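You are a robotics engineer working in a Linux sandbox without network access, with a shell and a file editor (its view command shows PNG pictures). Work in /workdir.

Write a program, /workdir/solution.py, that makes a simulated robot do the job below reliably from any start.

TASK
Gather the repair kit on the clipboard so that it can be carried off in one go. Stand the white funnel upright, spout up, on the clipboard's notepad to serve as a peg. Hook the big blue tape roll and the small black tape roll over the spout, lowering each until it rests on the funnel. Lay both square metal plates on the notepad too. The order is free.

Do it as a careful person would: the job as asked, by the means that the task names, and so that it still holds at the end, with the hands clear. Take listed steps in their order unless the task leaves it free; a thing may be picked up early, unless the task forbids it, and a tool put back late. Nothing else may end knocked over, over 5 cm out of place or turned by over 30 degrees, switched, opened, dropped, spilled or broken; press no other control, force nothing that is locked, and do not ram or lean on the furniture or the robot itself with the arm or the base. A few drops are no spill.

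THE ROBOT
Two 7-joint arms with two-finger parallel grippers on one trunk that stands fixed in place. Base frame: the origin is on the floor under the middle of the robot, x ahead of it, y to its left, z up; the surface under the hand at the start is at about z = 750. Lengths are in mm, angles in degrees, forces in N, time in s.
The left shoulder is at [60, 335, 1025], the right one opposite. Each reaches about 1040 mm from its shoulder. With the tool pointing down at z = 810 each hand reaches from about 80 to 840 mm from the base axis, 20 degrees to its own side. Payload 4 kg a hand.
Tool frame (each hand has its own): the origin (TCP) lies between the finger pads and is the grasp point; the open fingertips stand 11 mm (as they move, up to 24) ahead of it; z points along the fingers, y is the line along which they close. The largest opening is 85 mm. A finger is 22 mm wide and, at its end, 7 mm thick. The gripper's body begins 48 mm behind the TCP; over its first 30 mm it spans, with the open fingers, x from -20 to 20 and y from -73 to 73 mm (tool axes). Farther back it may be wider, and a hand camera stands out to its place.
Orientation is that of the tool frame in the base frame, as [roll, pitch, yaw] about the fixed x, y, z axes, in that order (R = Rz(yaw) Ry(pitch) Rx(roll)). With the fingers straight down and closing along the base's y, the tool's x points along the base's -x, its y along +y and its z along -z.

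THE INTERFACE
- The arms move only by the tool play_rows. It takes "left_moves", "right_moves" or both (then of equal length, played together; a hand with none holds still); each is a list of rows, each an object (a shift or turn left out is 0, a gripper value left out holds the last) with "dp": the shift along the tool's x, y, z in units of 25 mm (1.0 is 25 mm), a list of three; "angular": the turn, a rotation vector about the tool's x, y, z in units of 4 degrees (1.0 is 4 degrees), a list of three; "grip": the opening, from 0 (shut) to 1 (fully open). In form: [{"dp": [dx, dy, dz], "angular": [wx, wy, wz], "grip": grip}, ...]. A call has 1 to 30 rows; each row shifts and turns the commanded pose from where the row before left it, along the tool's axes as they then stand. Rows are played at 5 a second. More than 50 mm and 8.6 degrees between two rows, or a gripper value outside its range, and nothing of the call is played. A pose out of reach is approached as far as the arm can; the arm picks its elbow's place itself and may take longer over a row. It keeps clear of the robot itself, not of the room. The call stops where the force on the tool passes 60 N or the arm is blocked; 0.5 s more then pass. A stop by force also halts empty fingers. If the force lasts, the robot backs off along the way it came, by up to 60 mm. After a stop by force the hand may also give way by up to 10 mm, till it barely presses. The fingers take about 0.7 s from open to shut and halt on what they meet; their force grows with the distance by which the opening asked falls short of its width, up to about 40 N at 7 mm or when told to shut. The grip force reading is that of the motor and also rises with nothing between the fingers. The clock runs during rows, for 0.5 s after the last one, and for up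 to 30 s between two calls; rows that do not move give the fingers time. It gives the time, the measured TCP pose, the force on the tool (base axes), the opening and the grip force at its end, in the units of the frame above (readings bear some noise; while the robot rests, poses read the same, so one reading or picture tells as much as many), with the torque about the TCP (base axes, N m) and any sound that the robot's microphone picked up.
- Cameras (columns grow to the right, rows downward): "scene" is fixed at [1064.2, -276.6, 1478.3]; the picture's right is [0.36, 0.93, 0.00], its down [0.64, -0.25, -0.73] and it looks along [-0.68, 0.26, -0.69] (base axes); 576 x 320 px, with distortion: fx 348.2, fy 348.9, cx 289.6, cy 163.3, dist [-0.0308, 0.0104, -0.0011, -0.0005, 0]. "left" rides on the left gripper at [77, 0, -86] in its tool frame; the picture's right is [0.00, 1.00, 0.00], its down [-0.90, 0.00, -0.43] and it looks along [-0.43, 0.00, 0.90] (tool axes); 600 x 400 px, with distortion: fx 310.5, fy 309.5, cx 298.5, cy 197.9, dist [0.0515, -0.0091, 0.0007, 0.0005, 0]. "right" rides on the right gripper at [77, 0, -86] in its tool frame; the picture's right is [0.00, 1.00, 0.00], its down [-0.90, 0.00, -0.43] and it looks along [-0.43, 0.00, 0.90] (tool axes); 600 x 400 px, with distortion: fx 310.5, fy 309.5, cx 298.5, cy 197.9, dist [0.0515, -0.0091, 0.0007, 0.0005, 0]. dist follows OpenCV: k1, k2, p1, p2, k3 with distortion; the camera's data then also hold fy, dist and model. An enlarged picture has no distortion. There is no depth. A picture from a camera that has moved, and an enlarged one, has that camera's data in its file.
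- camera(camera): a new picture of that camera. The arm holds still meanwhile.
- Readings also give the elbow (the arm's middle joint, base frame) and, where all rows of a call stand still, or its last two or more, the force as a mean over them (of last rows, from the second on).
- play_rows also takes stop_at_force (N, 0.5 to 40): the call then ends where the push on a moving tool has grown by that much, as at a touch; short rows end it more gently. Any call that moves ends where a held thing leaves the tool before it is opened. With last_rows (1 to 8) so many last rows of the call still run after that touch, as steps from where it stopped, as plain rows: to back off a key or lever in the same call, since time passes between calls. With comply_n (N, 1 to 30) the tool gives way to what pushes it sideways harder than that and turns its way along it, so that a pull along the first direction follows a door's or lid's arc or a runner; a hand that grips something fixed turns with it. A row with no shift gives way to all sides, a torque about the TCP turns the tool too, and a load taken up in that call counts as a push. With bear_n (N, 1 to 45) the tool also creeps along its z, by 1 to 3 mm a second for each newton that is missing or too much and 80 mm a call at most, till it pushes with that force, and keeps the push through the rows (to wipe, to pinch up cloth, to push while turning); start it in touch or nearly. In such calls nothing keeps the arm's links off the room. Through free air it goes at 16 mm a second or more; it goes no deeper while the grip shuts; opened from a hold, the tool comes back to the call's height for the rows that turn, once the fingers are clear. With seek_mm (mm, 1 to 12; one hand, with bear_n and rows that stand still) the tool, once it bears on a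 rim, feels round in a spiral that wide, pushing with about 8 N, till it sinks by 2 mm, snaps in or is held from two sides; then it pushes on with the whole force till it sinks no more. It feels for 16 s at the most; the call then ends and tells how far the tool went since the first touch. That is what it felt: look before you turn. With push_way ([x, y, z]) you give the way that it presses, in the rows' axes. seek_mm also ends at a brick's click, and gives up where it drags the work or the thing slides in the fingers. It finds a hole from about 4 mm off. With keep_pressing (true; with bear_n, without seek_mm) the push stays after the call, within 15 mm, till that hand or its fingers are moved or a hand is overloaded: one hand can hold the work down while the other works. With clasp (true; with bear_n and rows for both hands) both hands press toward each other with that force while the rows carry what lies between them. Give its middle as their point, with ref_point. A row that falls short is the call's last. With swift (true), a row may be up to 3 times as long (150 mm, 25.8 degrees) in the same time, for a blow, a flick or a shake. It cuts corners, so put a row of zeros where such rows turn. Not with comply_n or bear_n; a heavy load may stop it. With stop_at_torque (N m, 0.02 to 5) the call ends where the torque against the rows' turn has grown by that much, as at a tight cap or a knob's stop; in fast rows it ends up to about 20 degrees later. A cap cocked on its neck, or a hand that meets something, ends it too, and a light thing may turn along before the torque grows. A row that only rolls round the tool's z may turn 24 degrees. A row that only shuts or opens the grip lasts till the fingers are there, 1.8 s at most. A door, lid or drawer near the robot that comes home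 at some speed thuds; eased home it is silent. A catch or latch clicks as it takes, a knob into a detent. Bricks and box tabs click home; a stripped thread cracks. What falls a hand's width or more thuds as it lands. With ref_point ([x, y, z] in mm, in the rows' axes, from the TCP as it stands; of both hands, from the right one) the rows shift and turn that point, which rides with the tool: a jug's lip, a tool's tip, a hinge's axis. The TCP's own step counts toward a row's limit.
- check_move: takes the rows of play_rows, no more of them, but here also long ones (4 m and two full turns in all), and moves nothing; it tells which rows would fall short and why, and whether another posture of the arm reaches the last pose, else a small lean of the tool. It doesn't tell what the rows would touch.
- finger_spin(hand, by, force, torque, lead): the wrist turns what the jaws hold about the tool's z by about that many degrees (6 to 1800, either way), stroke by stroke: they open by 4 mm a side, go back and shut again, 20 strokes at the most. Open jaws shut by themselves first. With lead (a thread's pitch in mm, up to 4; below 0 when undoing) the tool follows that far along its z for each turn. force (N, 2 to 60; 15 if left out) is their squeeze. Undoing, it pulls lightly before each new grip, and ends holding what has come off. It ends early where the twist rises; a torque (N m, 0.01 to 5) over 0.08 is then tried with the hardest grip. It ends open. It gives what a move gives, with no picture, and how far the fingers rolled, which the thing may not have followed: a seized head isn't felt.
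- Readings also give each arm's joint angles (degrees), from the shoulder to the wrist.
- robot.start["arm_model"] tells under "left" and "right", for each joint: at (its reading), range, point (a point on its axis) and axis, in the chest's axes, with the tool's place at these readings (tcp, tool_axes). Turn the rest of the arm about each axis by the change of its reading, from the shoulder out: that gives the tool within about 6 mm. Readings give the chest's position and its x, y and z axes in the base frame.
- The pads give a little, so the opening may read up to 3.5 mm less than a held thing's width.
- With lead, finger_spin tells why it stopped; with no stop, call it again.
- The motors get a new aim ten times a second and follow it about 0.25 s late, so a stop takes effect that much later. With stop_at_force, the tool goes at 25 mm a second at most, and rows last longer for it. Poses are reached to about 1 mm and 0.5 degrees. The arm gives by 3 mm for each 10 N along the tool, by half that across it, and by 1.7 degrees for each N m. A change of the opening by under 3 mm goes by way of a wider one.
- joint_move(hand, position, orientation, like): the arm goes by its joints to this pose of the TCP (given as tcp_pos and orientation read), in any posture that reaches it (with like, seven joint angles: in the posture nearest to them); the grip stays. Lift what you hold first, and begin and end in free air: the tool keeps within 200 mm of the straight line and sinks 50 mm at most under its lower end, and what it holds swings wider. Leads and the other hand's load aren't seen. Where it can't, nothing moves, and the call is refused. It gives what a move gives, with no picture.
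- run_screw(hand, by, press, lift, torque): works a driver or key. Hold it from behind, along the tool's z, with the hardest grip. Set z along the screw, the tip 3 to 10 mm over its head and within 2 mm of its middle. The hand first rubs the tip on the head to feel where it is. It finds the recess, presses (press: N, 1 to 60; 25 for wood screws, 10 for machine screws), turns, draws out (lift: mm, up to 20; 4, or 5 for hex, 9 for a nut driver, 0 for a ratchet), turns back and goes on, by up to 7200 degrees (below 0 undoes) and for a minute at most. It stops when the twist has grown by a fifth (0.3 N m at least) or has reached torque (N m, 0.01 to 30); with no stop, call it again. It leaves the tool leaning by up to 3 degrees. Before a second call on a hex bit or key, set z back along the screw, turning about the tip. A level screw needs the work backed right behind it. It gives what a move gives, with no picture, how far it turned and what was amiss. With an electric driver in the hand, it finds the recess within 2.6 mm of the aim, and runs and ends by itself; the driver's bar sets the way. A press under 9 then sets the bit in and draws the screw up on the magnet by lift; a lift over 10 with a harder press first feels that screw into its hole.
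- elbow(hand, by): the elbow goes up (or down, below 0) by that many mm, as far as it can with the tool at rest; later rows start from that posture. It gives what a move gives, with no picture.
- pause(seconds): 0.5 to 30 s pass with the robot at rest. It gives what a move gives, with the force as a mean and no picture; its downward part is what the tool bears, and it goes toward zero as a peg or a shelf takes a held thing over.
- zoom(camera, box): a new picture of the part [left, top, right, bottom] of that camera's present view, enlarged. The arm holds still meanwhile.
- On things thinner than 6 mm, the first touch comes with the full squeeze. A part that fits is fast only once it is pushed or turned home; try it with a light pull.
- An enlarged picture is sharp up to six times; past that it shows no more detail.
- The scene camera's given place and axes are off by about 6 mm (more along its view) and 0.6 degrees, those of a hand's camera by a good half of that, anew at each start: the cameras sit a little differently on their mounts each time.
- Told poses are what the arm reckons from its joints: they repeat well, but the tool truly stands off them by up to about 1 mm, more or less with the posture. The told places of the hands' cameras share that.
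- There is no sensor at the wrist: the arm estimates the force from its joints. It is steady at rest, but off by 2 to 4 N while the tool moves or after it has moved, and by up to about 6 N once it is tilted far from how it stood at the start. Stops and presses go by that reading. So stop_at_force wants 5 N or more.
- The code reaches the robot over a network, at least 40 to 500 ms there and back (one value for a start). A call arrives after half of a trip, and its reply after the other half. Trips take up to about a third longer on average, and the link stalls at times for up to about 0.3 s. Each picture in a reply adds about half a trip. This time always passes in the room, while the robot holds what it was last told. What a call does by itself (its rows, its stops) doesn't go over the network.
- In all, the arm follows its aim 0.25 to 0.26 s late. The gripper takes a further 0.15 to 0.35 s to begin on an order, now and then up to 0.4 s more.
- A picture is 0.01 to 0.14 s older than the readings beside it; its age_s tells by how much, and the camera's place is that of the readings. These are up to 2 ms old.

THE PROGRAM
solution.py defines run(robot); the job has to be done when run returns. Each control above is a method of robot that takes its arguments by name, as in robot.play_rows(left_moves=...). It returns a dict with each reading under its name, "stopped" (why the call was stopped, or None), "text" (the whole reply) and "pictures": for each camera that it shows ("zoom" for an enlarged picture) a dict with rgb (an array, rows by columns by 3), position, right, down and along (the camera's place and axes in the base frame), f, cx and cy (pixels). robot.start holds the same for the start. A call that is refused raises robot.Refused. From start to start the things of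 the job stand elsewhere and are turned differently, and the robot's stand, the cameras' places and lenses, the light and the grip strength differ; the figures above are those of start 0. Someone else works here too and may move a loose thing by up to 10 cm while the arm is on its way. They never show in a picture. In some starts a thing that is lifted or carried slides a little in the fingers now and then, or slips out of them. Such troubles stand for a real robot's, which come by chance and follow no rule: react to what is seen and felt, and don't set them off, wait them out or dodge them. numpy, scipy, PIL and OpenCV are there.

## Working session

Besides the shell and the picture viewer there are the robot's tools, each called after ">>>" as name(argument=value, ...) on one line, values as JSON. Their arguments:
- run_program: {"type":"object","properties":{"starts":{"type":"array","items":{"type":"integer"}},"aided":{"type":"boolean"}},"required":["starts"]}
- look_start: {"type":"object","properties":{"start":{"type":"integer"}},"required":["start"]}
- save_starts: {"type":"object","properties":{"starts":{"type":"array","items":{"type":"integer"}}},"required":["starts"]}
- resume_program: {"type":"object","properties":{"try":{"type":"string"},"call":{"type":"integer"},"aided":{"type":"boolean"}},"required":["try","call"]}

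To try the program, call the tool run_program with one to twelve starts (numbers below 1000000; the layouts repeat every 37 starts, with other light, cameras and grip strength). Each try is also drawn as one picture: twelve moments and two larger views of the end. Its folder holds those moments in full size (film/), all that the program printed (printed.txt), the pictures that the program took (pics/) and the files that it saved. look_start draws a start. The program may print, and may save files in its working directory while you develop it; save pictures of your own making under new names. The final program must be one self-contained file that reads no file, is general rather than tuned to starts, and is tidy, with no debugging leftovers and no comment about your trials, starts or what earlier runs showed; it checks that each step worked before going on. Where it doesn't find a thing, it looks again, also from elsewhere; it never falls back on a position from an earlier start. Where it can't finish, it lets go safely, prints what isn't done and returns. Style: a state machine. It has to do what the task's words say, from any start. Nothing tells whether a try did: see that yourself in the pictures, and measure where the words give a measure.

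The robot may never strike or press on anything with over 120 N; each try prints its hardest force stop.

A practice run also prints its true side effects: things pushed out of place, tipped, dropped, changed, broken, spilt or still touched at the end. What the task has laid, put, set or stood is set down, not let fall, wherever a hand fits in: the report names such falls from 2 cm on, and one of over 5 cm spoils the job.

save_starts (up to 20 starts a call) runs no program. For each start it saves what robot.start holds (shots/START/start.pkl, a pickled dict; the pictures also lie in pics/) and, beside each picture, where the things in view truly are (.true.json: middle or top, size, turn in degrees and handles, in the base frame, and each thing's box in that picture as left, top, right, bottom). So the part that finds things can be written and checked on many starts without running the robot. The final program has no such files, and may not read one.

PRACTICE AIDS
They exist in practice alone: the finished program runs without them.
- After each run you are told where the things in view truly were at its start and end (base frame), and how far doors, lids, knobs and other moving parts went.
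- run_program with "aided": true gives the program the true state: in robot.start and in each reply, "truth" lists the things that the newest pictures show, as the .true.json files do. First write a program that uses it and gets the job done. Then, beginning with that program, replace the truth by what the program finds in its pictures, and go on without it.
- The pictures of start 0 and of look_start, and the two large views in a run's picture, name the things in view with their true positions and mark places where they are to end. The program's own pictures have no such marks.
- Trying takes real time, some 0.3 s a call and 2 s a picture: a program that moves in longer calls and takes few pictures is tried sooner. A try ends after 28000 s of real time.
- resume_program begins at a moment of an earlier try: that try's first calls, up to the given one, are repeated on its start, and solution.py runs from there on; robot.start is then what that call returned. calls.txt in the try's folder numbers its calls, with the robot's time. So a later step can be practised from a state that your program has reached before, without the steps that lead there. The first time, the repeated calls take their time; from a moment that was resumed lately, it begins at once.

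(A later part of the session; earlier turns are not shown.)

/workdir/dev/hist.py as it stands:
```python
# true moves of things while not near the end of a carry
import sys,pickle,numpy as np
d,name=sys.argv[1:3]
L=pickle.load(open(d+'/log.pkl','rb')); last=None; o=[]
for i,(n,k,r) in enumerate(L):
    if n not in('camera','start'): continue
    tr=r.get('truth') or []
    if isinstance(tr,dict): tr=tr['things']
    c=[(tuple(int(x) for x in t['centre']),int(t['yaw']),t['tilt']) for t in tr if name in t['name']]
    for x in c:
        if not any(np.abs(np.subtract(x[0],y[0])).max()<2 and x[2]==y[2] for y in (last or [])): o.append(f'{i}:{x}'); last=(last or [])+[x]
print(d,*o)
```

```bash
cd /workdir && cat dev/p8_job.py; cat dev/mk.sh
```

```text
# ------------------------------------------------------------------ planning

class Grasp:
    """A way to hold a shape: the tool's pose in the shape's frame, with the openings before and during the hold."""

    def __init__(self, pinch, depth, yaw, lean, width, opening, cost):
        rotation = tool_rotation(yaw, lean)
        corner_drop = 11.0 * abs(rotation[2, 0])
        ahead = (depth / 2 - corner_drop) / -rotation[2, 2] - tip_length(width)
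        self.tool = Pose(np.array(pinch) + ahead * rotation[:, 2], rotation)
        self.depth, self.width, self.opening, self.cost = depth, width, opening, cost


@functools.lru_cache(maxsize=None)
def grasps(shape):
    """Plates are held across, the funnel by its spout, the small roll from outside and the big one by its wall."""
    yaws = range(0, 360, 20)
    if shape is PLATE:
        return [Grasp((x, 0, -3), 6, yaw, lean, 80, FULL_GAP, (x / 14) ** 2 + abs(lean) / 6)
                for x in (0, -8, 8, -16, 16, -24, 24) for yaw in (0, 180) for lean in (0, -6, 6, -12, 12, -20, 20)]
    if shape is FUNNEL:
        return [Grasp((0, 0, 102), 40, yaw, lean, 18, 45, lean / 40) for yaw in yaws for lean in (0, 15, 28)]
    if shape is BLACK_ROLL:
        return [Grasp((0, 0, -8), 16, yaw, lean, 62, 80, abs(lean - 12) / 40) for yaw in yaws for lean in (0, 12, 28)]
    # The hand has to lean, or its linkage would come down on the spout.
    return [Grasp(turn("z", yaw) @ (0, y, -7.5), 15, yaw, 27, 20, 40, 0.0) for yaw in yaws for y in (-47, 47)]


def crowding(clearance, tool, gap):
    """A cost for the hand being near, or in, something; only its fingertips may come very close."""
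    points = hand_points(gap)
    tips = points[:, 2] > -15
    room = min(3 * clearance.of(tool.apply(points[tips])), clearance.of(tool.apply(points[~tips])))
    return 8 * np.exp(-room / 10) if room > 0 else 8 - 0.8 * room


class Plan:
    """Which arm takes a thing, with which grasp, and the pose at which it is to be set down."""

    def __init__(self, cost, thing, arm, grasp, target):
        self.cost, self.thing, self.arm, self.grasp, self.target = cost, thing, arm, grasp, target
        self.hover = 0.0
        self.put_aside = False

    @property
    def pick(self):
        return self.thing.pose @ self.grasp.tool


def over_spout(target):
    return target.p[2] > NOMINAL_TABLE + 50


def best_target(arm, tool, hold, gap, targets, clearance, limit=IMPOSSIBLE):
    """The cheapest (cost, target) for a thing that is held at `tool`, if one costs less than the limit."""
    best = limit, None
    for cost, target in targets:
        place = target @ hold
        cost += arm.strain(place)
        if cost < best[0]:
            spin = arm.yaw_for(place) - arm.yaw_for(tool)
            cost += abs(spin) / 100 + arm.strain(place.raised(110 if over_spout(target) else 40))
            if cost < best[0] and not over_spout(target):
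                cost += crowding(clearance, place, gap)
            if cost < best[0]:
                cost += max(map(arm.strain, line(tool.raised(40), place.raised(40), 100, spin, turn_step=25)))
            if cost < best[0]:
                best = cost, target
    return best


def best_plan(bench, thing, targets, arms, failed):
    """The cheapest plan that takes a thing to one of the targets, away from tool poses that have failed."""
    clearance = bench.clearance(without=thing)
    picks = []
    for arm, grasp in itertools.product(arms, grasps(thing.shape)):
        tool = thing.pose @ grasp.tool
        cost = grasp.cost + arm.strain(tool) + arm.strain(tool.raised(grasp.depth + 25))
        if cost < IMPOSSIBLE:
            cost += crowding(clearance, tool, grasp.opening)
            cost += sum(3 * np.exp(-(norm(tool.change_from(other)) / 12) ** 2) for other in failed)
            picks.append((cost, arm, grasp, tool))
    best = None
    for cost, arm, grasp, tool in sorted(picks, key=first):
        limit = (best.cost if best else IMPOSSIBLE) - cost
        if limit > 0:
            more, target = best_target(arm, tool, grasp.tool, grasp.width, targets, clearance, limit)
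            if target:
                best = Plan(cost + more, thing, arm, grasp, target)
    return best


# --------------------------------------------------------- the state machine

class State(enum.Enum):
    SURVEY = enum.auto()
    CHOOSE = enum.auto()
    APPROACH = enum.auto()
    GRASP = enum.auto()
    CARRY = enum.auto()
    AIM = enum.auto()
    LOWER = enum.auto()
    RELEASE = enum.auto()
    VERIFY = enum.auto()
    RECOVER = enum.auto()
    FINISH = enum.auto()
    DONE = enum.auto()


class Job:
    """Each state is the method of its name, and returns the next state."""

    MOST_SETBACKS, MOST_STEPS = 12, 400
    # x, distance from the bench's middle line, z, yaw and lean for the left hand; mirrored for the right.
    SURVEY_STATIONS = ((450, 250, 1090, 20, 0), (580, 150, 1090, 65, 12), (450, 150, 1090, 105, 18),
                       (560, 250, 1090, 170, 20), (600, 260, 1085, 265, 6))
    REST_STATION = (420, 590, 1110, 195, 0)
    MIDDLE_LINE = -45.0

    def __init__(self, robot):
        self.robot = robot
        self.readings = dict(robot.start)
        self.arms = [Arm(robot, hand, self.readings) for hand in HANDS]
        self.first_views = [View(robot.start["pictures"][arm.hand], arm.camera, arm.pose, arm.gap)
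                            for arm in self.arms]
        self.bench = self.plan = None
        self.hold = None  # The tool's pose in the frame of the held thing.
        self.surveyed = False
        self.setbacks = self.detours = 0
        self.failed = []

    def run(self):
        state = State.SURVEY
        for steps in itertools.count():
            if state is State.DONE:
                return
            if self.hold is None and (self.setbacks > self.MOST_SETBACKS or steps > self.MOST_STEPS):
                state = State.FINISH
            try:
                state = getattr(self, state.name.lower())()
            except (Setback, self.robot.Refused) as trouble:
                print(f"{state.name.lower()}: {trouble}")
                self.setbacks += 1
                state = State.DONE if state is State.FINISH else State.RECOVER

    # Helpers

    def go_aloft(self, arm, station):
        """Takes an empty hand to a station high above the bench."""
        x, y, z, yaw, lean = station
        goal = Pose((x, self.MIDDLE_LINE + arm.side * y, z), tool_rotation(arm.side * yaw, lean))
        if arm.is_at(goal):
            return
        if self.bench:
            arm.travel(goal, self.bench.clearance())
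        else:
            arm.follow(line(arm.pose, goal, 45, arm.yaw_for(goal) - arm.present_yaw()))

    def innermost_first(self):
        return sorted(self.arms, key=lambda arm: arm.side * arm.pose.p[1])

    def holding(self):
        return self.hold is not None and -7 < self.plan.arm.gap - self.plan.grasp.width < 4

    def track(self, thing, view):
        """Updates a thing's pose from a close view; returns how far it has moved."""
        shape, views = thing.shape, [view]
        pose = fit(shape, thing.pose, views, reach=5.0, spread=SLIDING)
        DEV.append(("track " + shape.name, 0, support(shape, pose, views), pose))  #DEV
        if support(shape, pose, views) < 0.6:
            around = Grid(thing.pose.p[:2] - 220, thing.pose.p[:2] + 220, BENCH.cell)
            twins = [other for other in self.bench.all(shape) if other is not thing]
            found = Search(views, around).find(shape, [thing.pose.p[2]], 1 + len(twins), [pose])
            found = [pose for pose in found if all(norm(pose.p - twin.pose.p) > 20 for twin in twins)]
            if not found:
                raise Setback(f"the {shape.name} is not where it was expected")
            pose = self.bench.settle(shape, found[0], views)
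            if isinstance(shape, Round):
                pose = Pose(pose.p, shortest_turn(thing.pose.axis, pose.axis) @ thing.pose.R)
        moved = norm(pose.change_from(thing.pose))
        thing.pose = pose
        return moved

    def inspect_load(self):
        """Checks that the thing is still held and measures how it sits in the fingers."""
        arm, shape = self.plan.arm, self.plan.thing.shape
        if not self.holding():
            raise Setback(f"the {shape.name} has left the fingers")
        views = [arm.look()]
        pose = fit(shape, arm.pose @ self.hold.inverse(), views, reach=6.0, spread=(5, 5, 5, 4, 4, 4))
        DEV.append(("held " + shape.name, 0, support(shape, pose, views), pose))  #DEV
        if support(shape, pose, views) > 0.55:
            self.hold = pose.inverse() @ arm.pose

    def redirect(self, targets):
        """Gives the held thing the best of some other targets; returns whether one is in reach."""
        plan = self.plan
        _, target = best_target(plan.arm, plan.arm.pose, self.hold, plan.grasp.width, targets,
                                self.bench.clearance(without=plan.thing))
        plan.target = target or plan.target
        return target is not None

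    # States

    def survey(self):
        """Looks at the whole bench from several places, a little different after every setback."""
        views = self.first_views
        angle = 2.4 * self.setbacks
        change = np.array([15 * np.cos(angle) - 15, 25 * np.sin(angle), 0, 10 * np.sin(angle), 0])
        for station in self.SURVEY_STATIONS:
            for arm in self.innermost_first():
                self.go_aloft(arm, station + change)
                if arm.gap < FULL_GAP - 2:
                    arm.grip(FULL_GAP)
            views = views + [arm.look() for arm in self.arms]
        if self.first_views:
            calibrate(views)
            self.first_views = []
        self.bench = Bench(views, self.bench)
        self.surveyed = True
        return State.CHOOSE

    def choose(self):
        """Plans the next transfer: into place if that can be done, else to a free spot on the table."""
        bench = self.bench
        if not bench.undone():
            return State.FINISH if self.surveyed else State.SURVEY
        plans = []
        for thing in bench.movable():
            self.plan = best_plan(bench, thing, bench.targets(thing), self.arms, self.failed)
            if self.plan and self.plan.cost < AWKWARD:
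                return State.APPROACH
            plans += [(self.plan.cost, self.plan)] if self.plan else []
        if not self.surveyed:
            return State.SURVEY
        for thing in bench.movable():
            if bench.targets(thing) or bench.in_the_way(thing):
                detour = best_plan(bench, thing, bench.free_spots(thing), self.arms, self.failed)
                plans += [(detour.cost + AWKWARD * (1 + self.detours), detour)] if detour else []
        if not plans:
            raise Setback("no way to get: " + ", ".join(bench.undone()))
        self.detours += 1
        _, self.plan = min(plans, key=first)
        return State.APPROACH

    def approach(self):
        """Brings the open hand just above the thing, looking twice on the way."""
        plan, arm = self.plan, self.plan.arm
        self.surveyed = False
        for other in self.arms:
            if other is not arm or other.wound_up():
                self.go_aloft(other, self.REST_STATION)
                other.unwind()
        arm.travel((plan.pick @ Pose((0, 0, -50))).raised(plan.grasp.depth + 35), self.bench.clearance())
        if self.track(plan.thing, arm.look()) > 10:
            return State.SURVEY
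        arm.move(plan.pick.shifted(plan.thing.pose.axis * (plan.grasp.depth + 22)))
        if self.track(plan.thing, arm.look()) > 10:
            return State.SURVEY
        return State.GRASP

    def grasp(self):
        """Feels down around the thing, shuts the fingers and lifts it off."""
        plan, arm, thing = self.plan, self.plan.arm, self.plan.thing
        up = thing.pose.axis
        if abs(arm.gap - plan.grasp.opening) > 3:
            arm.grip(plan.grasp.opening)
        above = plan.pick.shifted(up * (plan.grasp.depth + 8))
        arm.move(above)
        if thing.shape is PLATE:
            # The fingertips find the table, then leave room to grow as they shut.
            arm.feel(plan.pick.shifted(-8 * up))
            arm.move(arm.pose.shifted(2.2 * up))
        else:
            arm.feel(plan.pick)
        if (arm.pose.p - plan.pick.p) @ up < 0.6 * plan.grasp.depth:
            arm.grip(0)
            self.hold = thing.pose.inverse() @ arm.pose
            if self.holding():
                arm.move(arm.pose.raised(16), step=8)
                return State.CARRY
            self.hold = None
            arm.grip(plan.grasp.opening)
        self.failed.append(plan.pick)
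        arm.move(above)
        raise Setback(f"the fingers did not get round the {thing.shape.name}")

    def carry(self):
        """Takes the thing to just above its target; a roll goes above the spout."""
        plan, shape = self.plan, self.plan.thing.shape
        self.inspect_load()
        clearance = self.bench.clearance(without=plan.thing)
        underside = np.vstack([shape.rim * k for k in (1.0, 0.7, 0.4, 0.1)]) - UP * shape.origin_height
        plan.hover = next(rise for rise in itertools.count(15, 4)
                          if clearance.of(plan.target.raised(rise - 12).apply(underside)) > 0)
        plan.arm.travel(plan.target.raised(plan.hover) @ self.hold, clearance, self.hold.inverse().apply(underside))
        self.inspect_load()
        return State.AIM if over_spout(plan.target) else State.LOWER

    def aim(self):
        """Finds the spout by looking through the held roll's hole."""
        plan, arm = self.plan, self.plan.arm
        funnel, = self.bench.all(FUNNEL)
        roll = plan.target.raised(plan.hover)
        eye, hole = (roll @ self.hold @ arm.camera.mount).p, roll.p - UP * plan.thing.shape.height / 2
        below = hole[2] - funnel.pose.p[2] - FUNNEL.height
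        arm.move((roll @ self.hold).shifted((eye - hole) * [1, 1, 0] * below / (eye[2] - hole[2])))
        pose = find_spout([arm.look()], funnel.pose)
        if not pose:
            raise Setback("the spout is not under the roll")
        funnel.pose = pose
        plan.target = plan.target.shifted((pose.p - plan.target.p) * [1, 1, 0])
        return State.LOWER

    def lower(self):
        """Lines the thing up with its target and lowers it until it rests."""
        plan, arm, shape = self.plan, self.plan.arm, self.plan.thing.shape
        place = plan.target @ self.hold
        arm.move(place.raised(plan.hover))
        # A roll that is pressed beyond its seat would push the light funnel aside.
        rests = arm.feel(place.raised(0 if over_spout(plan.target) else -25)) or over_spout(plan.target)
        short = arm.pose.p[2] - place.p[2]
        print("   lower", rests, round(short, 1))  #DEV
        if not self.holding():
            raise Setback(f"the {shape.name} has left the fingers")
        if not plan.put_aside and (short > 22 or not rests):
            arm.move(place.raised(plan.hover), step=10)
            raise Setback(f"the {shape.name} did not come to rest in its place")
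        return State.RELEASE

    def release(self):
        """Opens the fingers a little and draws the hand straight up."""
        plan, arm, thing = self.plan, self.plan.arm, self.plan.thing
        thing.pose = plan.target
        self.hold = None
        arm.grip(plan.grasp.width + (4.5 if thing.shape is BLUE_ROLL else 14))
        arm.move(arm.pose.raised(plan.grasp.depth + 15), step=8)
        return State.VERIFY

    def verify(self):
        """Looks at where the thing has come to rest."""
        plan, arm = self.plan, self.plan.arm
        arm.move(arm.pose.raised(plan.hover))
        if arm.gap < FULL_GAP - 2:
            arm.grip(FULL_GAP)
        return State.SURVEY if self.track(plan.thing, arm.look()) > 10 or plan.put_aside else State.CHOOSE

    def recover(self):
        """Puts down whatever is still held, takes the hand up and looks at the bench again."""
        plan = self.plan
        if self.holding() and not plan.put_aside:
            plan.put_aside = True
            self.failed.append(plan.pick)
            if self.redirect(self.bench.free_spots(plan.thing)):
                return State.CARRY
        if self.hold is not None:
            arm, self.hold = plan.arm, None
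            if arm.gap > 4:
                arm.feel(arm.pose.raised(self.bench.table + 8 - arm.pose.p[2]))
                arm.grip(arm.gap + 12)
            arm.move(arm.pose.raised(max(self.bench.table + 180 - arm.pose.p[2], 30)))
        return State.SURVEY

    def finish(self):
        """Reports, and takes the hands away."""
        undone = self.bench.undone() if self.bench else ["anything, as the notepad was not found"]
        print("Not done: " + "; ".join(undone) if undone else "The repair kit is gathered on the clipboard.")
        for arm in self.innermost_first():
            self.go_aloft(arm, self.REST_STATION)
        return State.DONE


def run(robot):
    Job(robot).run()
cd /workdir
if [ "$1" = final ]; then cat dev/p[1-9]*.py | grep -v '#DEV' > solution.py; else cat dev/p[1-9]*.py dev/rec.py > solution.py; fi
python3 -c "import solution"
```

```bash
cd /workdir && sed -i 's/MOST_SETBACKS, MOST_STEPS = 12, 400/MOST_SETBACKS, MOST_STEPS = 25, 500/' dev/p8_job.py && sh dev/mk.sh && cat dev/rec.py dev/d.sh && ls
```

```text
# ---- dev recorder
import pickle as _pk, time as _tm, builtins as _b, traceback as _tb
DEV=[]
np.set_printoptions(precision=1,suppress=True,linewidth=170)
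_out=[]
def _log(*a): _out.append(' '.join(map(str,a)))
def print(*a):
    _log(*a)
    if not str(a[0]).startswith(' '): _b.print(' '.join(map(str,a))[:130])
class _Rec:
    def __init__(s,robot):
        s._r=robot; s.start=robot.start; s.Refused=robot.Refused; s.log=[('start',{},s._pack(robot.start))]
    def _pack(s,r):
        r=dict(r); r.pop('text',None)
        r['pictures']={c:{**p,'rgb':cv2.imencode('.png',p['rgb'])[1]} for c,p in r.get('pictures',{}).items()}
        return r
    def __getattr__(s,n):
        f=getattr(s._r,n)
        def g(**k):
            r=f(**k); s.log.append((n,k,s._pack(r))); return r
        return g
def _wrap(name):
    f=getattr(Job,name)
    def g(s):
        DEV.clear(); t=_tm.process_time(); _log('>',name,'call',len(s.robot.log),'t',s.readings['time_s'])
        try: return f(s)
        finally:
            for n,sc,b,p in DEV:
                if name!='survey' or b>.5: _log('     ',n,sc,round(b,2),p.p,'tilt %.1f'%p.tilt)
            s.robot.log[-1][2].setdefault('dev',[]).extend((n,sc,b,p.p,p.R) for n,sc,b,p in DEV)
            if name=='survey' and s.bench:
                _log('   table',round(s.bench.table,1),[a.camera.mount.change_from(a.camera.told_mount) for a in s.arms])
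                for th in s.bench.things: _log('   *',th.shape.name,th.pose.p,'tilt %.1f'%th.pose.tilt,s.bench.in_place(th))
            if name=='choose' and s.plan:
                p=s.plan; _log('   plan',p.thing.shape.name,p.arm.hand,'cost %.1f'%p.cost,p.grasp.tool.p,'yaw %.0f'%split(p.pick)[0],split(p.pick)[1],'->',p.target.p,'yaw %.0f'%split(p.target@p.grasp.tool)[0],'cpu %.1f'%(_tm.process_time()-t))
            if name in('grasp','lower') and s.plan: _log('   gap',s.plan.arm.gap,s.plan.arm.joints,None if s.hold is None else (s.plan.grasp.tool.inverse()@s.hold).change_from(Pose([0,0,0])))
    setattr(Job,name,g)
for _s in State:
    if hasattr(Job,_s.name.lower()): _wrap(_s.name.lower())
_run=run
def run(robot):
    r=_Rec(robot)
    try: _run(r)
    except Exception: _log(_tb.format_exc()); raise
    finally: _pk.dump(r.log,open('log.pkl','wb')); open('dev.txt','w').write('\n'.join(_out)+'\n')
grep -v '^      \(notepad\|plate\|funnel\|blue\|black\)' $1/dev.txt | grep -v '   table' | cut -c1-140
dev
pics
runs
shots
show.py
solution.py
start0
```

>>> run_program(starts=[0,11,13,15,16,17,18,22], aided=true)

```text
start 0: the program ran to its end; ended at 292 s after 145 calls; force stops 0; side effects: none; picture: runs/009_start0/film.png
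truly, at the start (base frame, mm): funnel middle [676.0, -129.0, 812.0], turned -159.0 degrees; notepad middle [438.0, -260.0, 760.0], turned 94.0 degrees; masking tape middle [356.0, -9.0, 762.0], turned 138.0 degrees; insulating tape middle [656.0, 162.0, 759.0], turned 179.0 degrees; adapter plate middle [345.0, 150.0, 757.0], turned 98.0 degrees; adapter plate middle [461.0, 185.0, 757.0], turned 119.0 degrees; clipboard middle [447.0, -275.0, 756.0], turned 92.0 degrees; clipboard clip middle [451.0, -394.0, 769.0], turned to -0.4 degrees (shut 0.0, open 45.0); black air line middle [405.0, 302.0, 753.0]; lid middle [780.0, -280.0, 829.0], turned 90.0 degrees; spray bottle trigger middle [787.0, 250.0, 975.0], turned to -0.0 degrees (shut 0.0, open 20.0); spray bottle middle [750.0, 250.0, 885.0], turned -180.0 degrees; sprinkle jar middle [780.0, -280.0, 791.0], turned 90.0 degrees; lid middle [830.0, 150.0, 958.0], turned 90.0 degrees; hex key middle [690.0, 70.0, 752.0], turned 100.0 degrees; lid middle [850.0, 50.0, 958.0], turned 90.0 degrees
truly, at the end (base frame, mm): funnel middle [438.0, -290.0, 828.0], turned -170.0 degrees; notepad middle [438.0, -260.0, 760.0], turned 94.0 degrees; masking tape middle [447.0, -287.0, 812.0], turned 137.0 degrees; insulating tape middle [448.0, -287.0, 837.0], turned -180.0 degrees; adapter plate middle [383.0, -168.0, 773.0], turned 93.0 degrees; adapter plate middle [484.0, -164.0, 773.0], turned -176.0 degrees; grey data lead middle [521.0, -755.0, 752.0]; clipboard clip middle [451.0, -394.0, 769.0], turned to -0.4 degrees (shut 0.0, open 45.0); black air line middle [405.0, 302.0, 753.0]
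truly, parts that move: clipboard clip turns from 0 (shut) to 45 (open) degrees: -0.4 at the start, -0.6 to -0.4 on the way, -0.4 at the end; spray bottle trigger turns from 0 (shut) to 20 (open) degrees: -0 at the start, -0 to -0 on the way, -0 at the end; dial turns from 0 (shut) to 355 (open) degrees: 0 at the start, 0 to 0 on the way, 0 at the end
The repair kit is gathered on the clipboard.

start 11: the program ran to its end; ended at 268 s after 144 calls; force stops 0; side effects: none; picture: runs/009_start11/film.png
truly, at the start (base frame, mm): funnel middle [632.0, -103.0, 812.0], turned 168.0 degrees; notepad middle [388.0, -260.0, 760.0], turned 94.0 degrees; masking tape middle [411.0, -12.0, 762.0], turned 173.0 degrees; insulating tape middle [583.0, 166.0, 759.0], turned -68.0 degrees; adapter plate middle [295.0, 150.0, 757.0], turned 98.0 degrees; adapter plate middle [429.0, 225.0, 757.0], turned 9.0 degrees; spray bottle trigger middle [737.0, 250.0, 975.0], turned to -0.0 degrees (shut 0.0, open 20.0); clipboard clip middle [401.0, -394.0, 769.0], turned to -0.4 degrees (shut 0.0, open 45.0); clipboard middle [397.0, -275.0, 756.0], turned 92.0 degrees; lid middle [780.0, 150.0, 958.0], turned 90.0 degrees; spray bottle middle [700.0, 250.0, 885.0], turned -180.0 degrees; lid middle [730.0, -280.0, 829.0], turned 90.0 degrees; black air line middle [355.0, 301.0, 753.0]; lid middle [800.0, 50.0, 958.0], turned 90.0 degrees; hex key middle [640.0, 70.0, 752.0], turned 100.0 degrees; sprinkle jar middle [730.0, -280.0, 791.0], turned 90.0 degrees
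truly, at the end (base frame, mm): funnel middle [380.0, -298.0, 828.0], turned 161.0 degrees; notepad middle [388.0, -260.0, 760.0], turned 94.0 degrees; masking tape middle [392.0, -299.0, 812.0], turned 172.0 degrees; insulating tape middle [390.0, -300.0, 837.0], turned -68.0 degrees; adapter plate middle [434.0, -164.0, 773.0], turned 4.0 degrees; adapter plate middle [335.0, -171.0, 773.0], turned 3.0 degrees; grey data lead middle [471.0, -755.0, 752.0]; clipboard clip middle [401.0, -394.0, 769.0], turned to -0.4 degrees (shut 0.0, open 45.0); black air line middle [355.0, 301.0, 753.0]
truly, parts that move: spray bottle trigger turns from 0 (shut) to 20 (open) degrees: -0 at the start, -0 to -0 on the way, -0 at the end; clipboard clip turns from 0 (shut) to 45 (open) degrees: -0.4 at the start, -0.6 to -0.4 on the way, -0.4 at the end; dial turns from 0 (shut) to 355 (open) degrees: 0 at the start, 0 to 0 on the way, 0 at the end; kitchen scale tare button slides from 0 (shut) to 2 (open) mm: -0 at the start, -0 to -0 on the way, -0 at the end
The repair kit is gathered on the clipboard.

start 13: the program ran to its end; ended at 414 s after 218 calls; force stops 0; side effects: none; picture: runs/009_start13/film.png
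truly, at the start (base frame, mm): funnel middle [650.0, -211.0, 812.0], turned -84.0 degrees; notepad middle [438.0, -260.0, 760.0], turned 94.0 degrees; masking tape middle [430.0, -20.0, 762.0], turned 90.0 degrees; insulating tape middle [710.0, -53.0, 759.0], turned -102.0 degrees; adapter plate middle [528.0, 131.0, 757.0], turned -150.0 degrees; adapter plate middle [492.0, 256.0, 757.0], turned 50.0 degrees; clipboard middle [447.0, -275.0, 756.0], turned 92.0 degrees; clipboard clip middle [451.0, -394.0, 769.0], turned to -0.4 degrees (shut 0.0, open 45.0); black air line middle [405.0, 302.0, 753.0]; spray bottle trigger middle [787.0, 250.0, 975.0], turned to -0.0 degrees (shut 0.0, open 20.0); spray bottle middle [750.0, 250.0, 885.0], turned -180.0 degrees; lid middle [830.0, 150.0, 958.0], turned 90.0 degrees; hex key middle [690.0, 70.0, 752.0], turned 100.0 degrees; lid middle [850.0, 50.0, 958.0], turned 90.0 degrees
truly, at the end (base frame, mm): funnel middle [443.0, -308.0, 828.0], turned -91.0 degrees; notepad middle [438.0, -260.0, 760.0], turned 94.0 degrees; masking tape middle [442.0, -298.0, 811.0], turned 90.0 degrees; insulating tape middle [444.0, -298.0, 837.0], turned -102.0 degrees; adapter plate middle [482.0, -166.0, 773.0], turned -176.0 degrees; adapter plate middle [385.0, -174.0, 773.0], turned 94.0 degrees; grey data lead middle [521.0, -755.0, 752.0]; clipboard clip middle [451.0, -394.0, 769.0], turned to -0.4 degrees (shut 0.0, open 45.0); black air line middle [405.0, 302.0, 753.0]
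truly, parts that move: clipboard clip turns from 0 (shut) to 45 (open) degrees: -0.4 at the start, -0.6 to -0.4 on the way, -0.4 at the end; spray bottle trigger turns from 0 (shut) to 20 (open) degrees: -0 at the start, -0 to -0 on the way, -0 at the end; dial turns from 0 (shut) to 355 (open) degrees: 0 at the start, 0 to 0 on the way, 0 at the end
carry: stopped in row 7 (left hand): the held thing left the tool; the commanded pose is now the measured one
carry: stopped in row 9 (left hand): the held thing left the tool; the commanded pose is now the measured one
The repair kit is gathered on the clipboard.

start 15: the program ran to its end; ended at 255 s after 143 calls; force stops 0; side effects: none; picture: runs/009_start15/film.png
truly, at the start (base frame, mm): funnel middle [760.0, -95.0, 812.0], turned 104.0 degrees; notepad middle [488.0, -260.0, 760.0], turned 94.0 degrees; masking tape middle [532.0, 123.0, 762.0], turned -122.0 degrees; insulating tape middle [635.0, -10.0, 759.0], turned 13.0 degrees; adapter plate middle [380.0, 133.0, 757.0], turned 18.0 degrees; adapter plate middle [418.0, 261.0, 757.0], turned -5.0 degrees; black air line middle [455.0, 301.0, 753.0]; spray bottle trigger middle [837.0, 250.0, 975.0], turned to -0.0 degrees (shut 0.0, open 20.0); spray bottle middle [800.0, 250.0, 885.0], turned 180.0 degrees; clipboard middle [497.0, -275.0, 756.0], turned 92.0 degrees; lid middle [880.0, 150.0, 958.0], turned 90.0 degrees; hex key middle [740.0, 70.0, 752.0], turned 100.0 degrees; clipboard clip middle [501.0, -395.0, 769.0], turned to -0.4 degrees (shut 0.0, open 45.0); chocolate mix bottle middle [880.0, 150.0, 856.0], turned 90.0 degrees; lid middle [900.0, 50.0, 958.0], turned 90.0 degrees
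truly, at the end (base frame, mm): funnel middle [487.0, -285.0, 828.0], turned 94.0 degrees; notepad middle [488.0, -260.0, 760.0], turned 93.0 degrees; masking tape middle [488.0, -296.0, 811.0], turned -116.0 degrees; insulating tape middle [488.0, -295.0, 837.0], turned 9.0 degrees; adapter plate middle [534.0, -165.0, 773.0], turned 3.0 degrees; adapter plate middle [434.0, -168.0, 773.0], turned -87.0 degrees; grey data lead middle [571.0, -755.0, 752.0]; clipboard clip middle [501.0, -394.0, 769.0], turned to -0.4 degrees (shut 0.0, open 45.0); black air line middle [455.0, 301.0, 753.0]
truly, parts that move: spray bottle trigger turns from 0 (shut) to 20 (open) degrees: -0 at the start, -0 to -0 on the way, -0 at the end; clipboard clip turns from 0 (shut) to 45 (open) degrees: -0.4 at the start, -0.6 to -0.4 on the way, -0.4 at the end; dial turns from 0 (shut) to 355 (open) degrees: 0 at the start, 0 to 0 on the way, 0 at the end
The repair kit is gathered on the clipboard.

start 16: the program ran to its end; ended at 350 s after 168 calls; force stops 0; side effects: none; picture: runs/009_start16/film.png
truly, at the start (base frame, mm): funnel middle [701.0, -299.0, 812.0], turned -177.0 degrees; notepad middle [488.0, -310.0, 760.0], turned 94.0 degrees; masking tape middle [460.0, -7.0, 762.0], turned 86.0 degrees; insulating tape middle [753.0, -71.0, 759.0], turned 8.0 degrees; adapter plate middle [606.0, 89.0, 757.0], turned 71.0 degrees; adapter plate middle [486.0, 206.0, 757.0], turned 50.0 degrees; spray bottle trigger middle [837.0, 200.0, 975.0], turned to -0.0 degrees (shut 0.0, open 20.0); lid middle [880.0, 100.0, 958.0], turned 90.0 degrees; clipboard clip middle [501.0, -444.0, 769.0], turned to -0.4 degrees (shut 0.0, open 45.0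); clipboard middle [497.0, -325.0, 756.0], turned 92.0 degrees; lid middle [900.0, 0.0, 958.0], turned 90.0 degrees; spray bottle middle [800.0, 200.0, 885.0], turned -180.0 degrees; black air line middle [455.0, 252.0, 753.0]; hex key middle [740.0, 20.0, 752.0], turned 100.0 degrees; chocolate mix bottle middle [880.0, 100.0, 856.0], turned 90.0 degrees
truly, at the end (base frame, mm): funnel middle [484.0, -348.0, 828.0], turned 179.0 degrees; notepad middle [488.0, -310.0, 760.0], turned 94.0 degrees; masking tape middle [494.0, -348.0, 811.0], turned 89.0 degrees; insulating tape middle [494.0, -347.0, 837.0], turned 14.0 degrees; adapter plate middle [536.0, -214.0, 773.0], turned 3.0 degrees; adapter plate middle [435.0, -224.0, 773.0], turned 4.0 degrees; clipboard clip middle [501.0, -444.0, 769.0], turned to -0.4 degrees (shut 0.0, open 45.0); grey data lead middle [571.0, -805.0, 752.0]
truly, parts that move: spray bottle trigger turns from 0 (shut) to 20 (open) degrees: -0 at the start, -0 to -0 on the way, -0 at the end; clipboard clip turns from 0 (shut) to 45 (open) degrees: -0.4 at the start, -0.4 to -0.4 on the way, -0.4 at the end; dial turns from 0 (shut) to 355 (open) degrees: 0 at the start, 0 to 0 on the way, 0 at the end; kitchen scale tare button slides from 0 (shut) to 2 (open) mm: -0 at the start, -0 to -0 on the way, -0 at the end
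The repair kit is gathered on the clipboard.

start 17: the program ran to its end; ended at 283 s after 143 calls; force stops 0; side effects: none; picture: runs/009_start17/film.png
truly, at the start (base frame, mm): funnel middle [641.0, -41.0, 812.0], turned -84.0 degrees; notepad middle [388.0, -210.0, 760.0], turned 94.0 degrees; masking tape middle [333.0, 59.0, 762.0], turned 10.0 degrees; insulating tape middle [520.0, 50.0, 759.0], turned 90.0 degrees; adapter plate middle [316.0, 199.0, 757.0], turned 85.0 degrees; adapter plate middle [504.0, 189.0, 757.0], turned 156.0 degrees; clipboard middle [397.0, -225.0, 756.0], turned 92.0 degrees; clipboard clip middle [401.0, -344.0, 769.0], turned to -0.4 degrees (shut 0.0, open 45.0); lid middle [730.0, -230.0, 829.0], turned 90.0 degrees; black air line middle [355.0, 351.0, 753.0]; lid middle [780.0, 200.0, 958.0], turned 90.0 degrees; spray bottle middle [700.0, 300.0, 885.0], turned -180.0 degrees; sprinkle jar middle [730.0, -230.0, 791.0], turned 90.0 degrees; lid middle [800.0, 100.0, 958.0], turned 90.0 degrees; hex key middle [640.0, 120.0, 752.0], turned 100.0 degrees
truly, at the end (base frame, mm): funnel middle [391.0, -255.0, 828.0], turned -88.0 degrees; notepad middle [388.0, -210.0, 760.0], turned 94.0 degrees; masking tape middle [392.0, -245.0, 811.0], turned 5.0 degrees; insulating tape middle [391.0, -245.0, 837.0], turned 90.0 degrees; adapter plate middle [435.0, -115.0, 773.0], turned 3.0 degrees; adapter plate middle [335.0, -120.0, 773.0], turned -176.0 degrees; grey data lead middle [471.0, -705.0, 752.0]; black air line middle [355.0, 351.0, 753.0]; clipboard clip middle [401.0, -344.0, 769.0], turned to -0.4 degrees (shut 0.0, open 45.0)
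truly, parts that move: clipboard clip turns from 0 (shut) to 45 (open) degrees: -0.4 at the start, -0.6 to -0.4 on the way, -0.4 at the end; dial turns from 0 (shut) to 355 (open) degrees: 0 at the start, 0 to 0 on the way, 0 at the end; spray bottle trigger turns from 0 (shut) to 20 (open) degrees: -0 at the start, -0 to -0 on the way, -0 at the end; kitchen scale tare button slides from 0 (shut) to 2 (open) mm: -0 at the start, -0 to -0 on the way, -0 at the end
The repair kit is gathered on the clipboard.

start 18: the program ran to its end; ended at 2006 s after 845 calls; force stops 0; side effects: adapter plate was let fall 2 cm into its place; picture: runs/009_start18/film.png
truly, at the start (base frame, mm): funnel middle [690.0, -99.0, 812.0], turned -102.0 degrees; notepad middle [438.0, -210.0, 760.0], turned 94.0 degrees; masking tape middle [410.0, 31.0, 762.0], turned -97.0 degrees; insulating tape middle [639.0, 222.0, 759.0], turned 26.0 degrees; adapter plate middle [362.0, 164.0, 757.0], turned 171.0 degrees; adapter plate middle [517.0, 208.0, 757.0], turned 174.0 degrees; black air line middle [405.0, 352.0, 753.0]; clipboard middle [447.0, -225.0, 756.0], turned 92.0 degrees; clipboard clip middle [451.0, -344.0, 769.0], turned to -0.4 degrees (shut 0.0, open 45.0); spray bottle trigger middle [787.0, 300.0, 975.0], turned to -0.0 degrees (shut 0.0, open 20.0); spray bottle middle [750.0, 300.0, 885.0], turned -180.0 degrees; lid middle [830.0, 200.0, 958.0], turned 90.0 degrees; hex key middle [690.0, 120.0, 752.0], turned 100.0 degrees; lid middle [850.0, 100.0, 958.0], turned 90.0 degrees
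truly, at the end (base frame, mm): funnel middle [440.0, -256.0, 828.0], turned -108.0 degrees; notepad middle [438.0, -210.0, 760.0], turned 93.0 degrees; masking tape middle [410.0, 34.0, 762.0], turned -97.0 degrees; insulating tape middle [639.0, 222.0, 759.0], turned 26.0 degrees; adapter plate middle [368.0, -24.0, 776.0], turned 178.0 degrees; adapter plate middle [386.0, -123.0, 773.0], turned -177.0 degrees; grey data lead middle [521.0, -705.0, 752.0]; black air line middle [405.0, 352.0, 753.0]; clipboard clip middle [451.0, -344.0, 769.0], turned to -0.4 degrees (shut 0.0, open 45.0)
truly, parts that move: clipboard clip turns from 0 (shut) to 45 (open) degrees: -0.4 at the start, -0.6 to -0.4 on the way, -0.4 at the end; spray bottle trigger turns from 0 (shut) to 20 (open) degrees: -0 at the start, -0 to -0 on the way, -0 at the end; dial turns from 0 (shut) to 355 (open) degrees: 0 at the start, 0 to 0 on the way, 0 at the end
carry: stopped in row 12 (right hand): the held thing left the tool; the commanded pose is now the measured one
grasp: stopped in row 4 (left hand): the held thing left the tool; the commanded pose is now the measured one
recover: stopped in row 3 (left hand): the held thing left the tool; the commanded pose is now the measured one
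grasp: the fingers did not get round the plate
grasp: the fingers did not get round the plate
grasp: the fingers did not get round the plate
grasp: the fingers did not get round the plate
grasp: the fingers did not get round the plate
grasp: the fingers did not get round the plate
grasp: the fingers did not get round the plate
grasp: the fingers did not get round the plate
grasp: the fingers did not get round the plate
grasp: the fingers did not get round the plate
grasp: the fingers did not get round the plate
grasp: the fingers did not get round the plate
grasp: the fingers did not get round the plate
grasp: the fingers did not get round the plate
grasp: the fingers did not get round the plate
grasp: the fingers did not get round the plate
grasp: the fingers did not get round the plate
grasp: the fingers did not get round the plate
grasp: the fingers did not get round the plate
grasp: the fingers did not get round the plate
grasp: the fingers did not get round the plate
grasp: the fingers did not get round the plate
grasp: the fingers did not get round the plate
Not done: plate on the notepad; blue tape roll over the spout; black tape roll over the spout

start 22: the program ran to its end; ended at 338 s after 146 calls; force stops 0; side effects: none; picture: runs/009_start22/film.png
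truly, at the start (base frame, mm): funnel middle [615.0, -220.0, 812.0], turned 90.0 degrees; notepad middle [388.0, -310.0, 760.0], turned 94.0 degrees; masking tape middle [380.0, -70.0, 762.0], turned 90.0 degrees; insulating tape middle [537.0, -98.0, 759.0], turned -179.0 degrees; adapter plate middle [498.0, 72.0, 757.0], turned -126.0 degrees; adapter plate middle [280.0, 64.0, 757.0], turned 169.0 degrees; clipboard clip middle [401.0, -444.0, 769.0], turned to -0.4 degrees (shut 0.0, open 45.0); lid middle [780.0, 100.0, 958.0], turned 90.0 degrees; spray bottle trigger middle [737.0, 200.0, 975.0], turned to -0.0 degrees (shut 0.0, open 20.0); lid middle [800.0, 0.0, 958.0], turned 90.0 degrees; clipboard middle [397.0, -325.0, 756.0], turned 92.0 degrees; lid middle [730.0, -330.0, 829.0], turned 90.0 degrees; spray bottle middle [700.0, 200.0, 885.0], turned -180.0 degrees; chocolate mix bottle middle [780.0, 100.0, 856.0], turned 90.0 degrees; hex key middle [640.0, 20.0, 752.0], turned 100.0 degrees; vanilla mix bottle middle [800.0, 0.0, 856.0], turned 90.0 degrees
truly, at the end (base frame, mm): funnel middle [396.0, -334.0, 828.0], turned 84.0 degrees; notepad middle [388.0, -310.0, 760.0], turned 94.0 degrees; masking tape middle [394.0, -343.0, 812.0], turned 92.0 degrees; insulating tape middle [395.0, -343.0, 837.0], turned -178.0 degrees; adapter plate middle [332.0, -221.0, 773.0], turned -176.0 degrees; adapter plate middle [436.0, -215.0, 773.0], turned -176.0 degrees; clipboard clip middle [401.0, -444.0, 769.0], turned to -0.4 degrees (shut 0.0, open 45.0); grey data lead middle [471.0, -805.0, 752.0]
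truly, parts that move: clipboard clip turns from 0 (shut) to 45 (open) degrees: -0.4 at the start, -0.6 to -0.4 on the way, -0.4 at the end; spray bottle trigger turns from 0 (shut) to 20 (open) degrees: -0 at the start, -0 to -0 on the way, -0 at the end; dial turns from 0 (shut) to 355 (open) degrees: 0 at the start, 0 to 0 on the way, 0 at the end
The repair kit is gathered on the clipboard.
```

```bash
cd /workdir && sh dev/d.sh runs/009_start18 | head -150; python3 dev/hist.py runs/009_start18 'adapter plate' | head -40
```

```text
> survey call 1 t 0.0
   * plate [362.3 163.7 758.1] tilt 0.0 False
   * plate [516.9 207.8 758.1] tilt 0.0 False
   * blue tape roll [410.4  31.1 775.2] tilt 0.0 False
   * black tape roll [639.2 222.3 769.2] tilt 0.0 False
   * funnel [692.9 -88.8 750.2] tilt 0.0 False
> choose call 21 t 28.9
   plan plate right cost 0.5 [0.  0.  7.2] yaw 171 [0. 0. 0.] -> [ 383.3 -121.2  774.2] yaw -176 cpu 0.2
> approach call 21 t 28.9
      track plate 0 0.87 [362.  163.9 758.1] tilt 0.0
      track plate 0 0.97 [362.  164.1 758. ] tilt 0.1
> grasp call 26 t 52.4
   gap 80.1 [44.7, 55.6, -27.2, 75.6, 27.6, 55.2, -86.6] [ 0.  -0.   2.  -0.   0.  -0.1]
> carry call 31 t 60.9
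      held plate 0 0.83 [359.9 164.5 771.1] tilt 0.7
carry: stopped in row 12 (right hand): the held thing left the tool; the commanded pose is now the measured one
> recover call 33 t 64.4
> survey call 36 t 69.8
   * plate [517.  207.8 758.4] tilt 0.0 False
   * plate [368.4 -23.5 776.5] tilt 22.8 False
   * blue tape roll [410.8  33.9 775.4] tilt 0.0 False
   * black tape roll [639.2 222.2 769.4] tilt 0.0 False
   * funnel [692.8 -88.7 750.4] tilt 0.0 False
> choose call 57 t 113.3
   plan plate left cost 0.1 [0.  0.  7.2] yaw 174 [-0. -0.  0.] -> [ 483.1 -115.6  774.4] yaw -176 cpu 0.1
> approach call 57 t 113.3
      track plate 0 0.86 [517.  208.  758.4] tilt 0.0
      track plate 0 0.93 [516.6 208.6 758.3] tilt 0.0
> grasp call 62 t 133.9
   gap 0.0 [8.8, 42.2, -9.1, 100.2, 10.1, 38.1, -16.9] [ 1.   0.5  2.5  0.   0.1 -0.2]
grasp: stopped in row 4 (left hand): the held thing left the tool; the commanded pose is now the measured one
> recover call 67 t 142.6
recover: stopped in row 3 (left hand): the held thing left the tool; the commanded pose is now the measured one
> recover call 68 t 143.8
> survey call 68 t 143.8
   * plate [516.2 185.4 758.3] tilt 0.0 False
   * plate [368.5 -24.4 777.8] tilt 24.9 False
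   * blue tape roll [410.6  33.7 775.3] tilt 0.0 False
   * black tape roll [639.2 222.2 769.3] tilt 0.0 False
   * funnel [692.7 -88.4 750.4] tilt 0.0 False
> choose call 89 t 187.4
   plan plate left cost 0.1 [0.  0.  7.2] yaw 174 [-0. -0.  0.] -> [ 482.9 -115.5  774.3] yaw -176 cpu 0.1
> approach call 89 t 187.4
      track plate 0 0.92 [516.2 185.4 758.3] tilt 0.0
      track plate 0 0.78 [515.2 185.6 758.2] tilt 0.0
> grasp call 94 t 206.1
   gap 80.1 [2.4, 45.6, -23.9, 99.1, 26.4, 40.8, -33.8] [ 1.2  1.   2.5  0.   0.2 -0. ]
> carry call 99 t 214.6
      held plate 0 0.9 [513.5 185.5 768.8] tilt 0.8
      held plate 0 0.96 [ 483.4 -115.7  789.3] tilt 0.9
> lower call 102 t 219.2
   lower True -1.8
   gap 80.1 [37.0, 58.5, -20.5, 65.5, 20.3, 59.3, -62.6] [ 1.5 -0.   0.8  0.  -0.3 -0. ]
> release call 104 t 223.3
> verify call 106 t 226.1
      track plate 0 0.95 [ 483.9 -115.3  774.3] tilt 0.0
> choose call 108 t 227.2
   plan funnel right cost 0.4 [ -1.5   0.6 108. ] yaw 160 [ 0. 15.  0.] -> [ 441.2 -247.5  766.3] yaw 154 cpu 0.2
> approach call 108 t 227.2
      track funnel 0 0.96 [691.8 -88.5 750.4] tilt 0.0
      track funnel 0 0.95 [691.7 -88.5 750.4] tilt 0.0
> grasp call 113 t 240.4
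   gap 17.6 [14.6, 53.8, -26.6, 59.9, 36.9, 64.1, -64.8] [ 0.8 -0.5 -0.3 -0.4 -0.1  0.1]
> carry call 118 t 250.5
      held funnel 0 0.83 [691.9 -88.8 767.8] tilt 0.3
      held funnel 0 0.77 [ 440.  -249.4  777.5] tilt 0.7
> lower call 121 t 254.9
   lower True -2.1
   gap 17.6 [0.7, 21.6, -25.7, 122.2, 38.9, 34.3, -82.2] [ 2.1 -0.3 -2.2 -0.  -0.2  0.2]
> release call 123 t 258.7
> verify call 125 t 262.4
      track funnel 0 0.79 [ 443.1 -247.5  766.3] tilt 0.0
> choose call 128 t 265.2
> survey call 128 t 265.2
   * plate [368.5 -24.4 777.8] tilt 24.9 False
   * plate [ 486.3 -116.1  774.4] tilt 0.0 True
   * blue tape roll [410.5  33.6 775.4] tilt 0.0 False
   * black tape roll [639.1 222.  769.4] tilt 0.0 False
   * funnel [ 443.4 -247.8  766.4] tilt 0.0 True
> choose call 148 t 308.4
   plan plate left cost 41.3 [ 2.6 -0.   9.2] yaw -177 [23.4 -3.   0. ] -> [ 383.2 -122.1  774.4] yaw -176 cpu 0.5
> approach call 148 t 308.4
      track plate 0 0.93 [368.2 -23.6 777.7] tilt 24.9
      track plate 0 0.36 [367.1 -23.  777.7] tilt 24.9
> grasp call 153 t 329.8
   gap 85.1 [45.8, 54.5, -19.3, 75.9, 24.3, 74.9, -74.1] None
grasp: the fingers did not get round the plate
> recover call 157 t 335.9
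> survey call 157 t 335.9
   * plate [368.5 -23.5 776.7] tilt 23.5 False
   * plate [ 486.7 -115.6  774.3] tilt 0.0 True
   * blue tape roll [410.7  34.  775.3] tilt 0.0 False
   * black tape roll [639.1 222.4 769.3] tilt 0.0 False
   * funnel [ 443.6 -247.6  766.4] tilt 0.0 True
> choose call 177 t 378.9
   plan plate left cost 37.3 [-8.   0.   7.2] yaw 0 [-21.8  -8.7   0. ] -> [ 383.3 -121.6  774.4] yaw 4 cpu 0.5
> approach call 177 t 378.9
      track plate 0 0.96 [368.4 -23.4 776.6] tilt 23.5
      track plate 0 0.96 [369.3 -23.1 776.5] tilt 23.4
> grasp call 183 t 406.1
   gap 85.1 [31.8, 66.4, -61.5, 84.5, 63.7, 89.8, 74.9] None
grasp: the fingers did not get round the plate
> recover call 187 t 411.4
> survey call 187 t 411.4
   * plate [368.3 -23.7 777.5] tilt 23.2 False
   * plate [ 486.  -115.8  774.5] tilt 0.0 True
   * blue tape roll [410.4  33.6 775.5] tilt 0.0 False
   * black tape roll [639.1 222.  769.5] tilt 0.0 False
   * funnel [ 443.5 -247.5  766.5] tilt 0.0 True
> choose call 207 t 452.0
   plan plate left cost 37.1 [-6.8 -0.   8.3] yaw -179 [21.6  2.5  0. ] -> [ 383.1 -121.8  774.5] yaw -176 cpu 0.5
> approach call 207 t 452.0
      track plate 0 0.9 [368.5 -23.4 777.4] tilt 23.2
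      track plate 0 0.93 [367.6 -23.3 777.4] tilt 23.2
> grasp call 212 t 473.7
   gap 85.1 [38.9, 56.3, -37.9, 81.9, 42.2, 76.3, -88.4] None
grasp: the fingers did not get round the plate
> recover call 216 t 479.2
> survey call 216 t 479.2
   * plate [368.2 -24.5 777.4] tilt 24.4 False
   * plate [ 486. -116.  776.] tilt 4.3 False
   * blue tape roll [410.3  33.5 774.9] tilt 0.0 False
   * black tape roll [638.9 222.1 768.9] tilt 0.0 False
   * funnel [ 443.  -247.8  765.9] tilt 0.0 True
> choose call 236 t 521.6
   plan plate left cost 0.5 [0.  0.  7.2] yaw -176 [-3.6  2.4  0. ] -> [ 383.  -122.2  773.9] yaw -176 cpu 0.3
> approach call 236 t 521.6
      track plate 0 0.38 [ 485.1 -116.1  776. ] tilt 4.3
      track plate 0 0.9 [ 484.  -116.3  773.9] tilt 0.0
> grasp call 241 t 542.9
   gap 80.1 [27.1, 63.9, -46.7, 65.1, 45.2, 67.9, -76.2] [ 0.4  0.2  2.4 -0.   0.4 -0.1]
> carry call 246 t 551.3
      held plate 0 0.95 [ 483.  -115.9  783.9] tilt 0.3
      held plate 0 0.93 [ 382.4 -122.   789.7] tilt 0.5
> lower call 249 t 554.2
   lower True -1.0
   gap 80.1 [30.7, 59.0, -46.0, 81.2, 45.8, 58.8, -89.6] [ 1.5 -0.3  0.7 -0.6 -0.1  0.3]
> release call 251 t 558.1
> verify call 253 t 561.0
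      track plate 0 0.96 [ 384.5 -122.4  773.9] tilt 0.0
> choose call 255 t 562.2
> survey call 255 t 562.2
   * plate [368.6 -24.5 776.9] tilt 24.4 False
   * plate [ 386.1 -121.4  774.2] tilt 0.0 True
   * blue tape roll [410.6  33.8 775.2] tilt 0.0 False
   * black tape roll [639.1 222.2 769.2] tilt 0.0 False
   * funnel [ 443.3 -247.8  766.2] tilt 0.0 True
> choose call 275 t 604.6
   plan plate left cost 42.7 [8.  0.  7.2] yaw 0 [-22.9  -8.4   0. ] -> [ 483.  -115.7  774.2] yaw 4 cpu 0.6
> approach call 275 t 604.6
runs/009_start18 0:((362, 164, 757), 171, 0) 0:((517, 208, 757), 174, 0) 31:((362, 164, 772), 171, 0) 39:((368, -23, 776), 178, 23) 71:((516, 186, 757), 173, 0) 99:((515, 185, 770), 174, 0) 101:((484, -116, 790), -177, 1) 107:((485, -116, 773), -176, 0) 246:((484, -116, 785), -176, 0) 248:((384, -122, 790), -176, 0) 254:((386, -122, 773), -177, 0)
```

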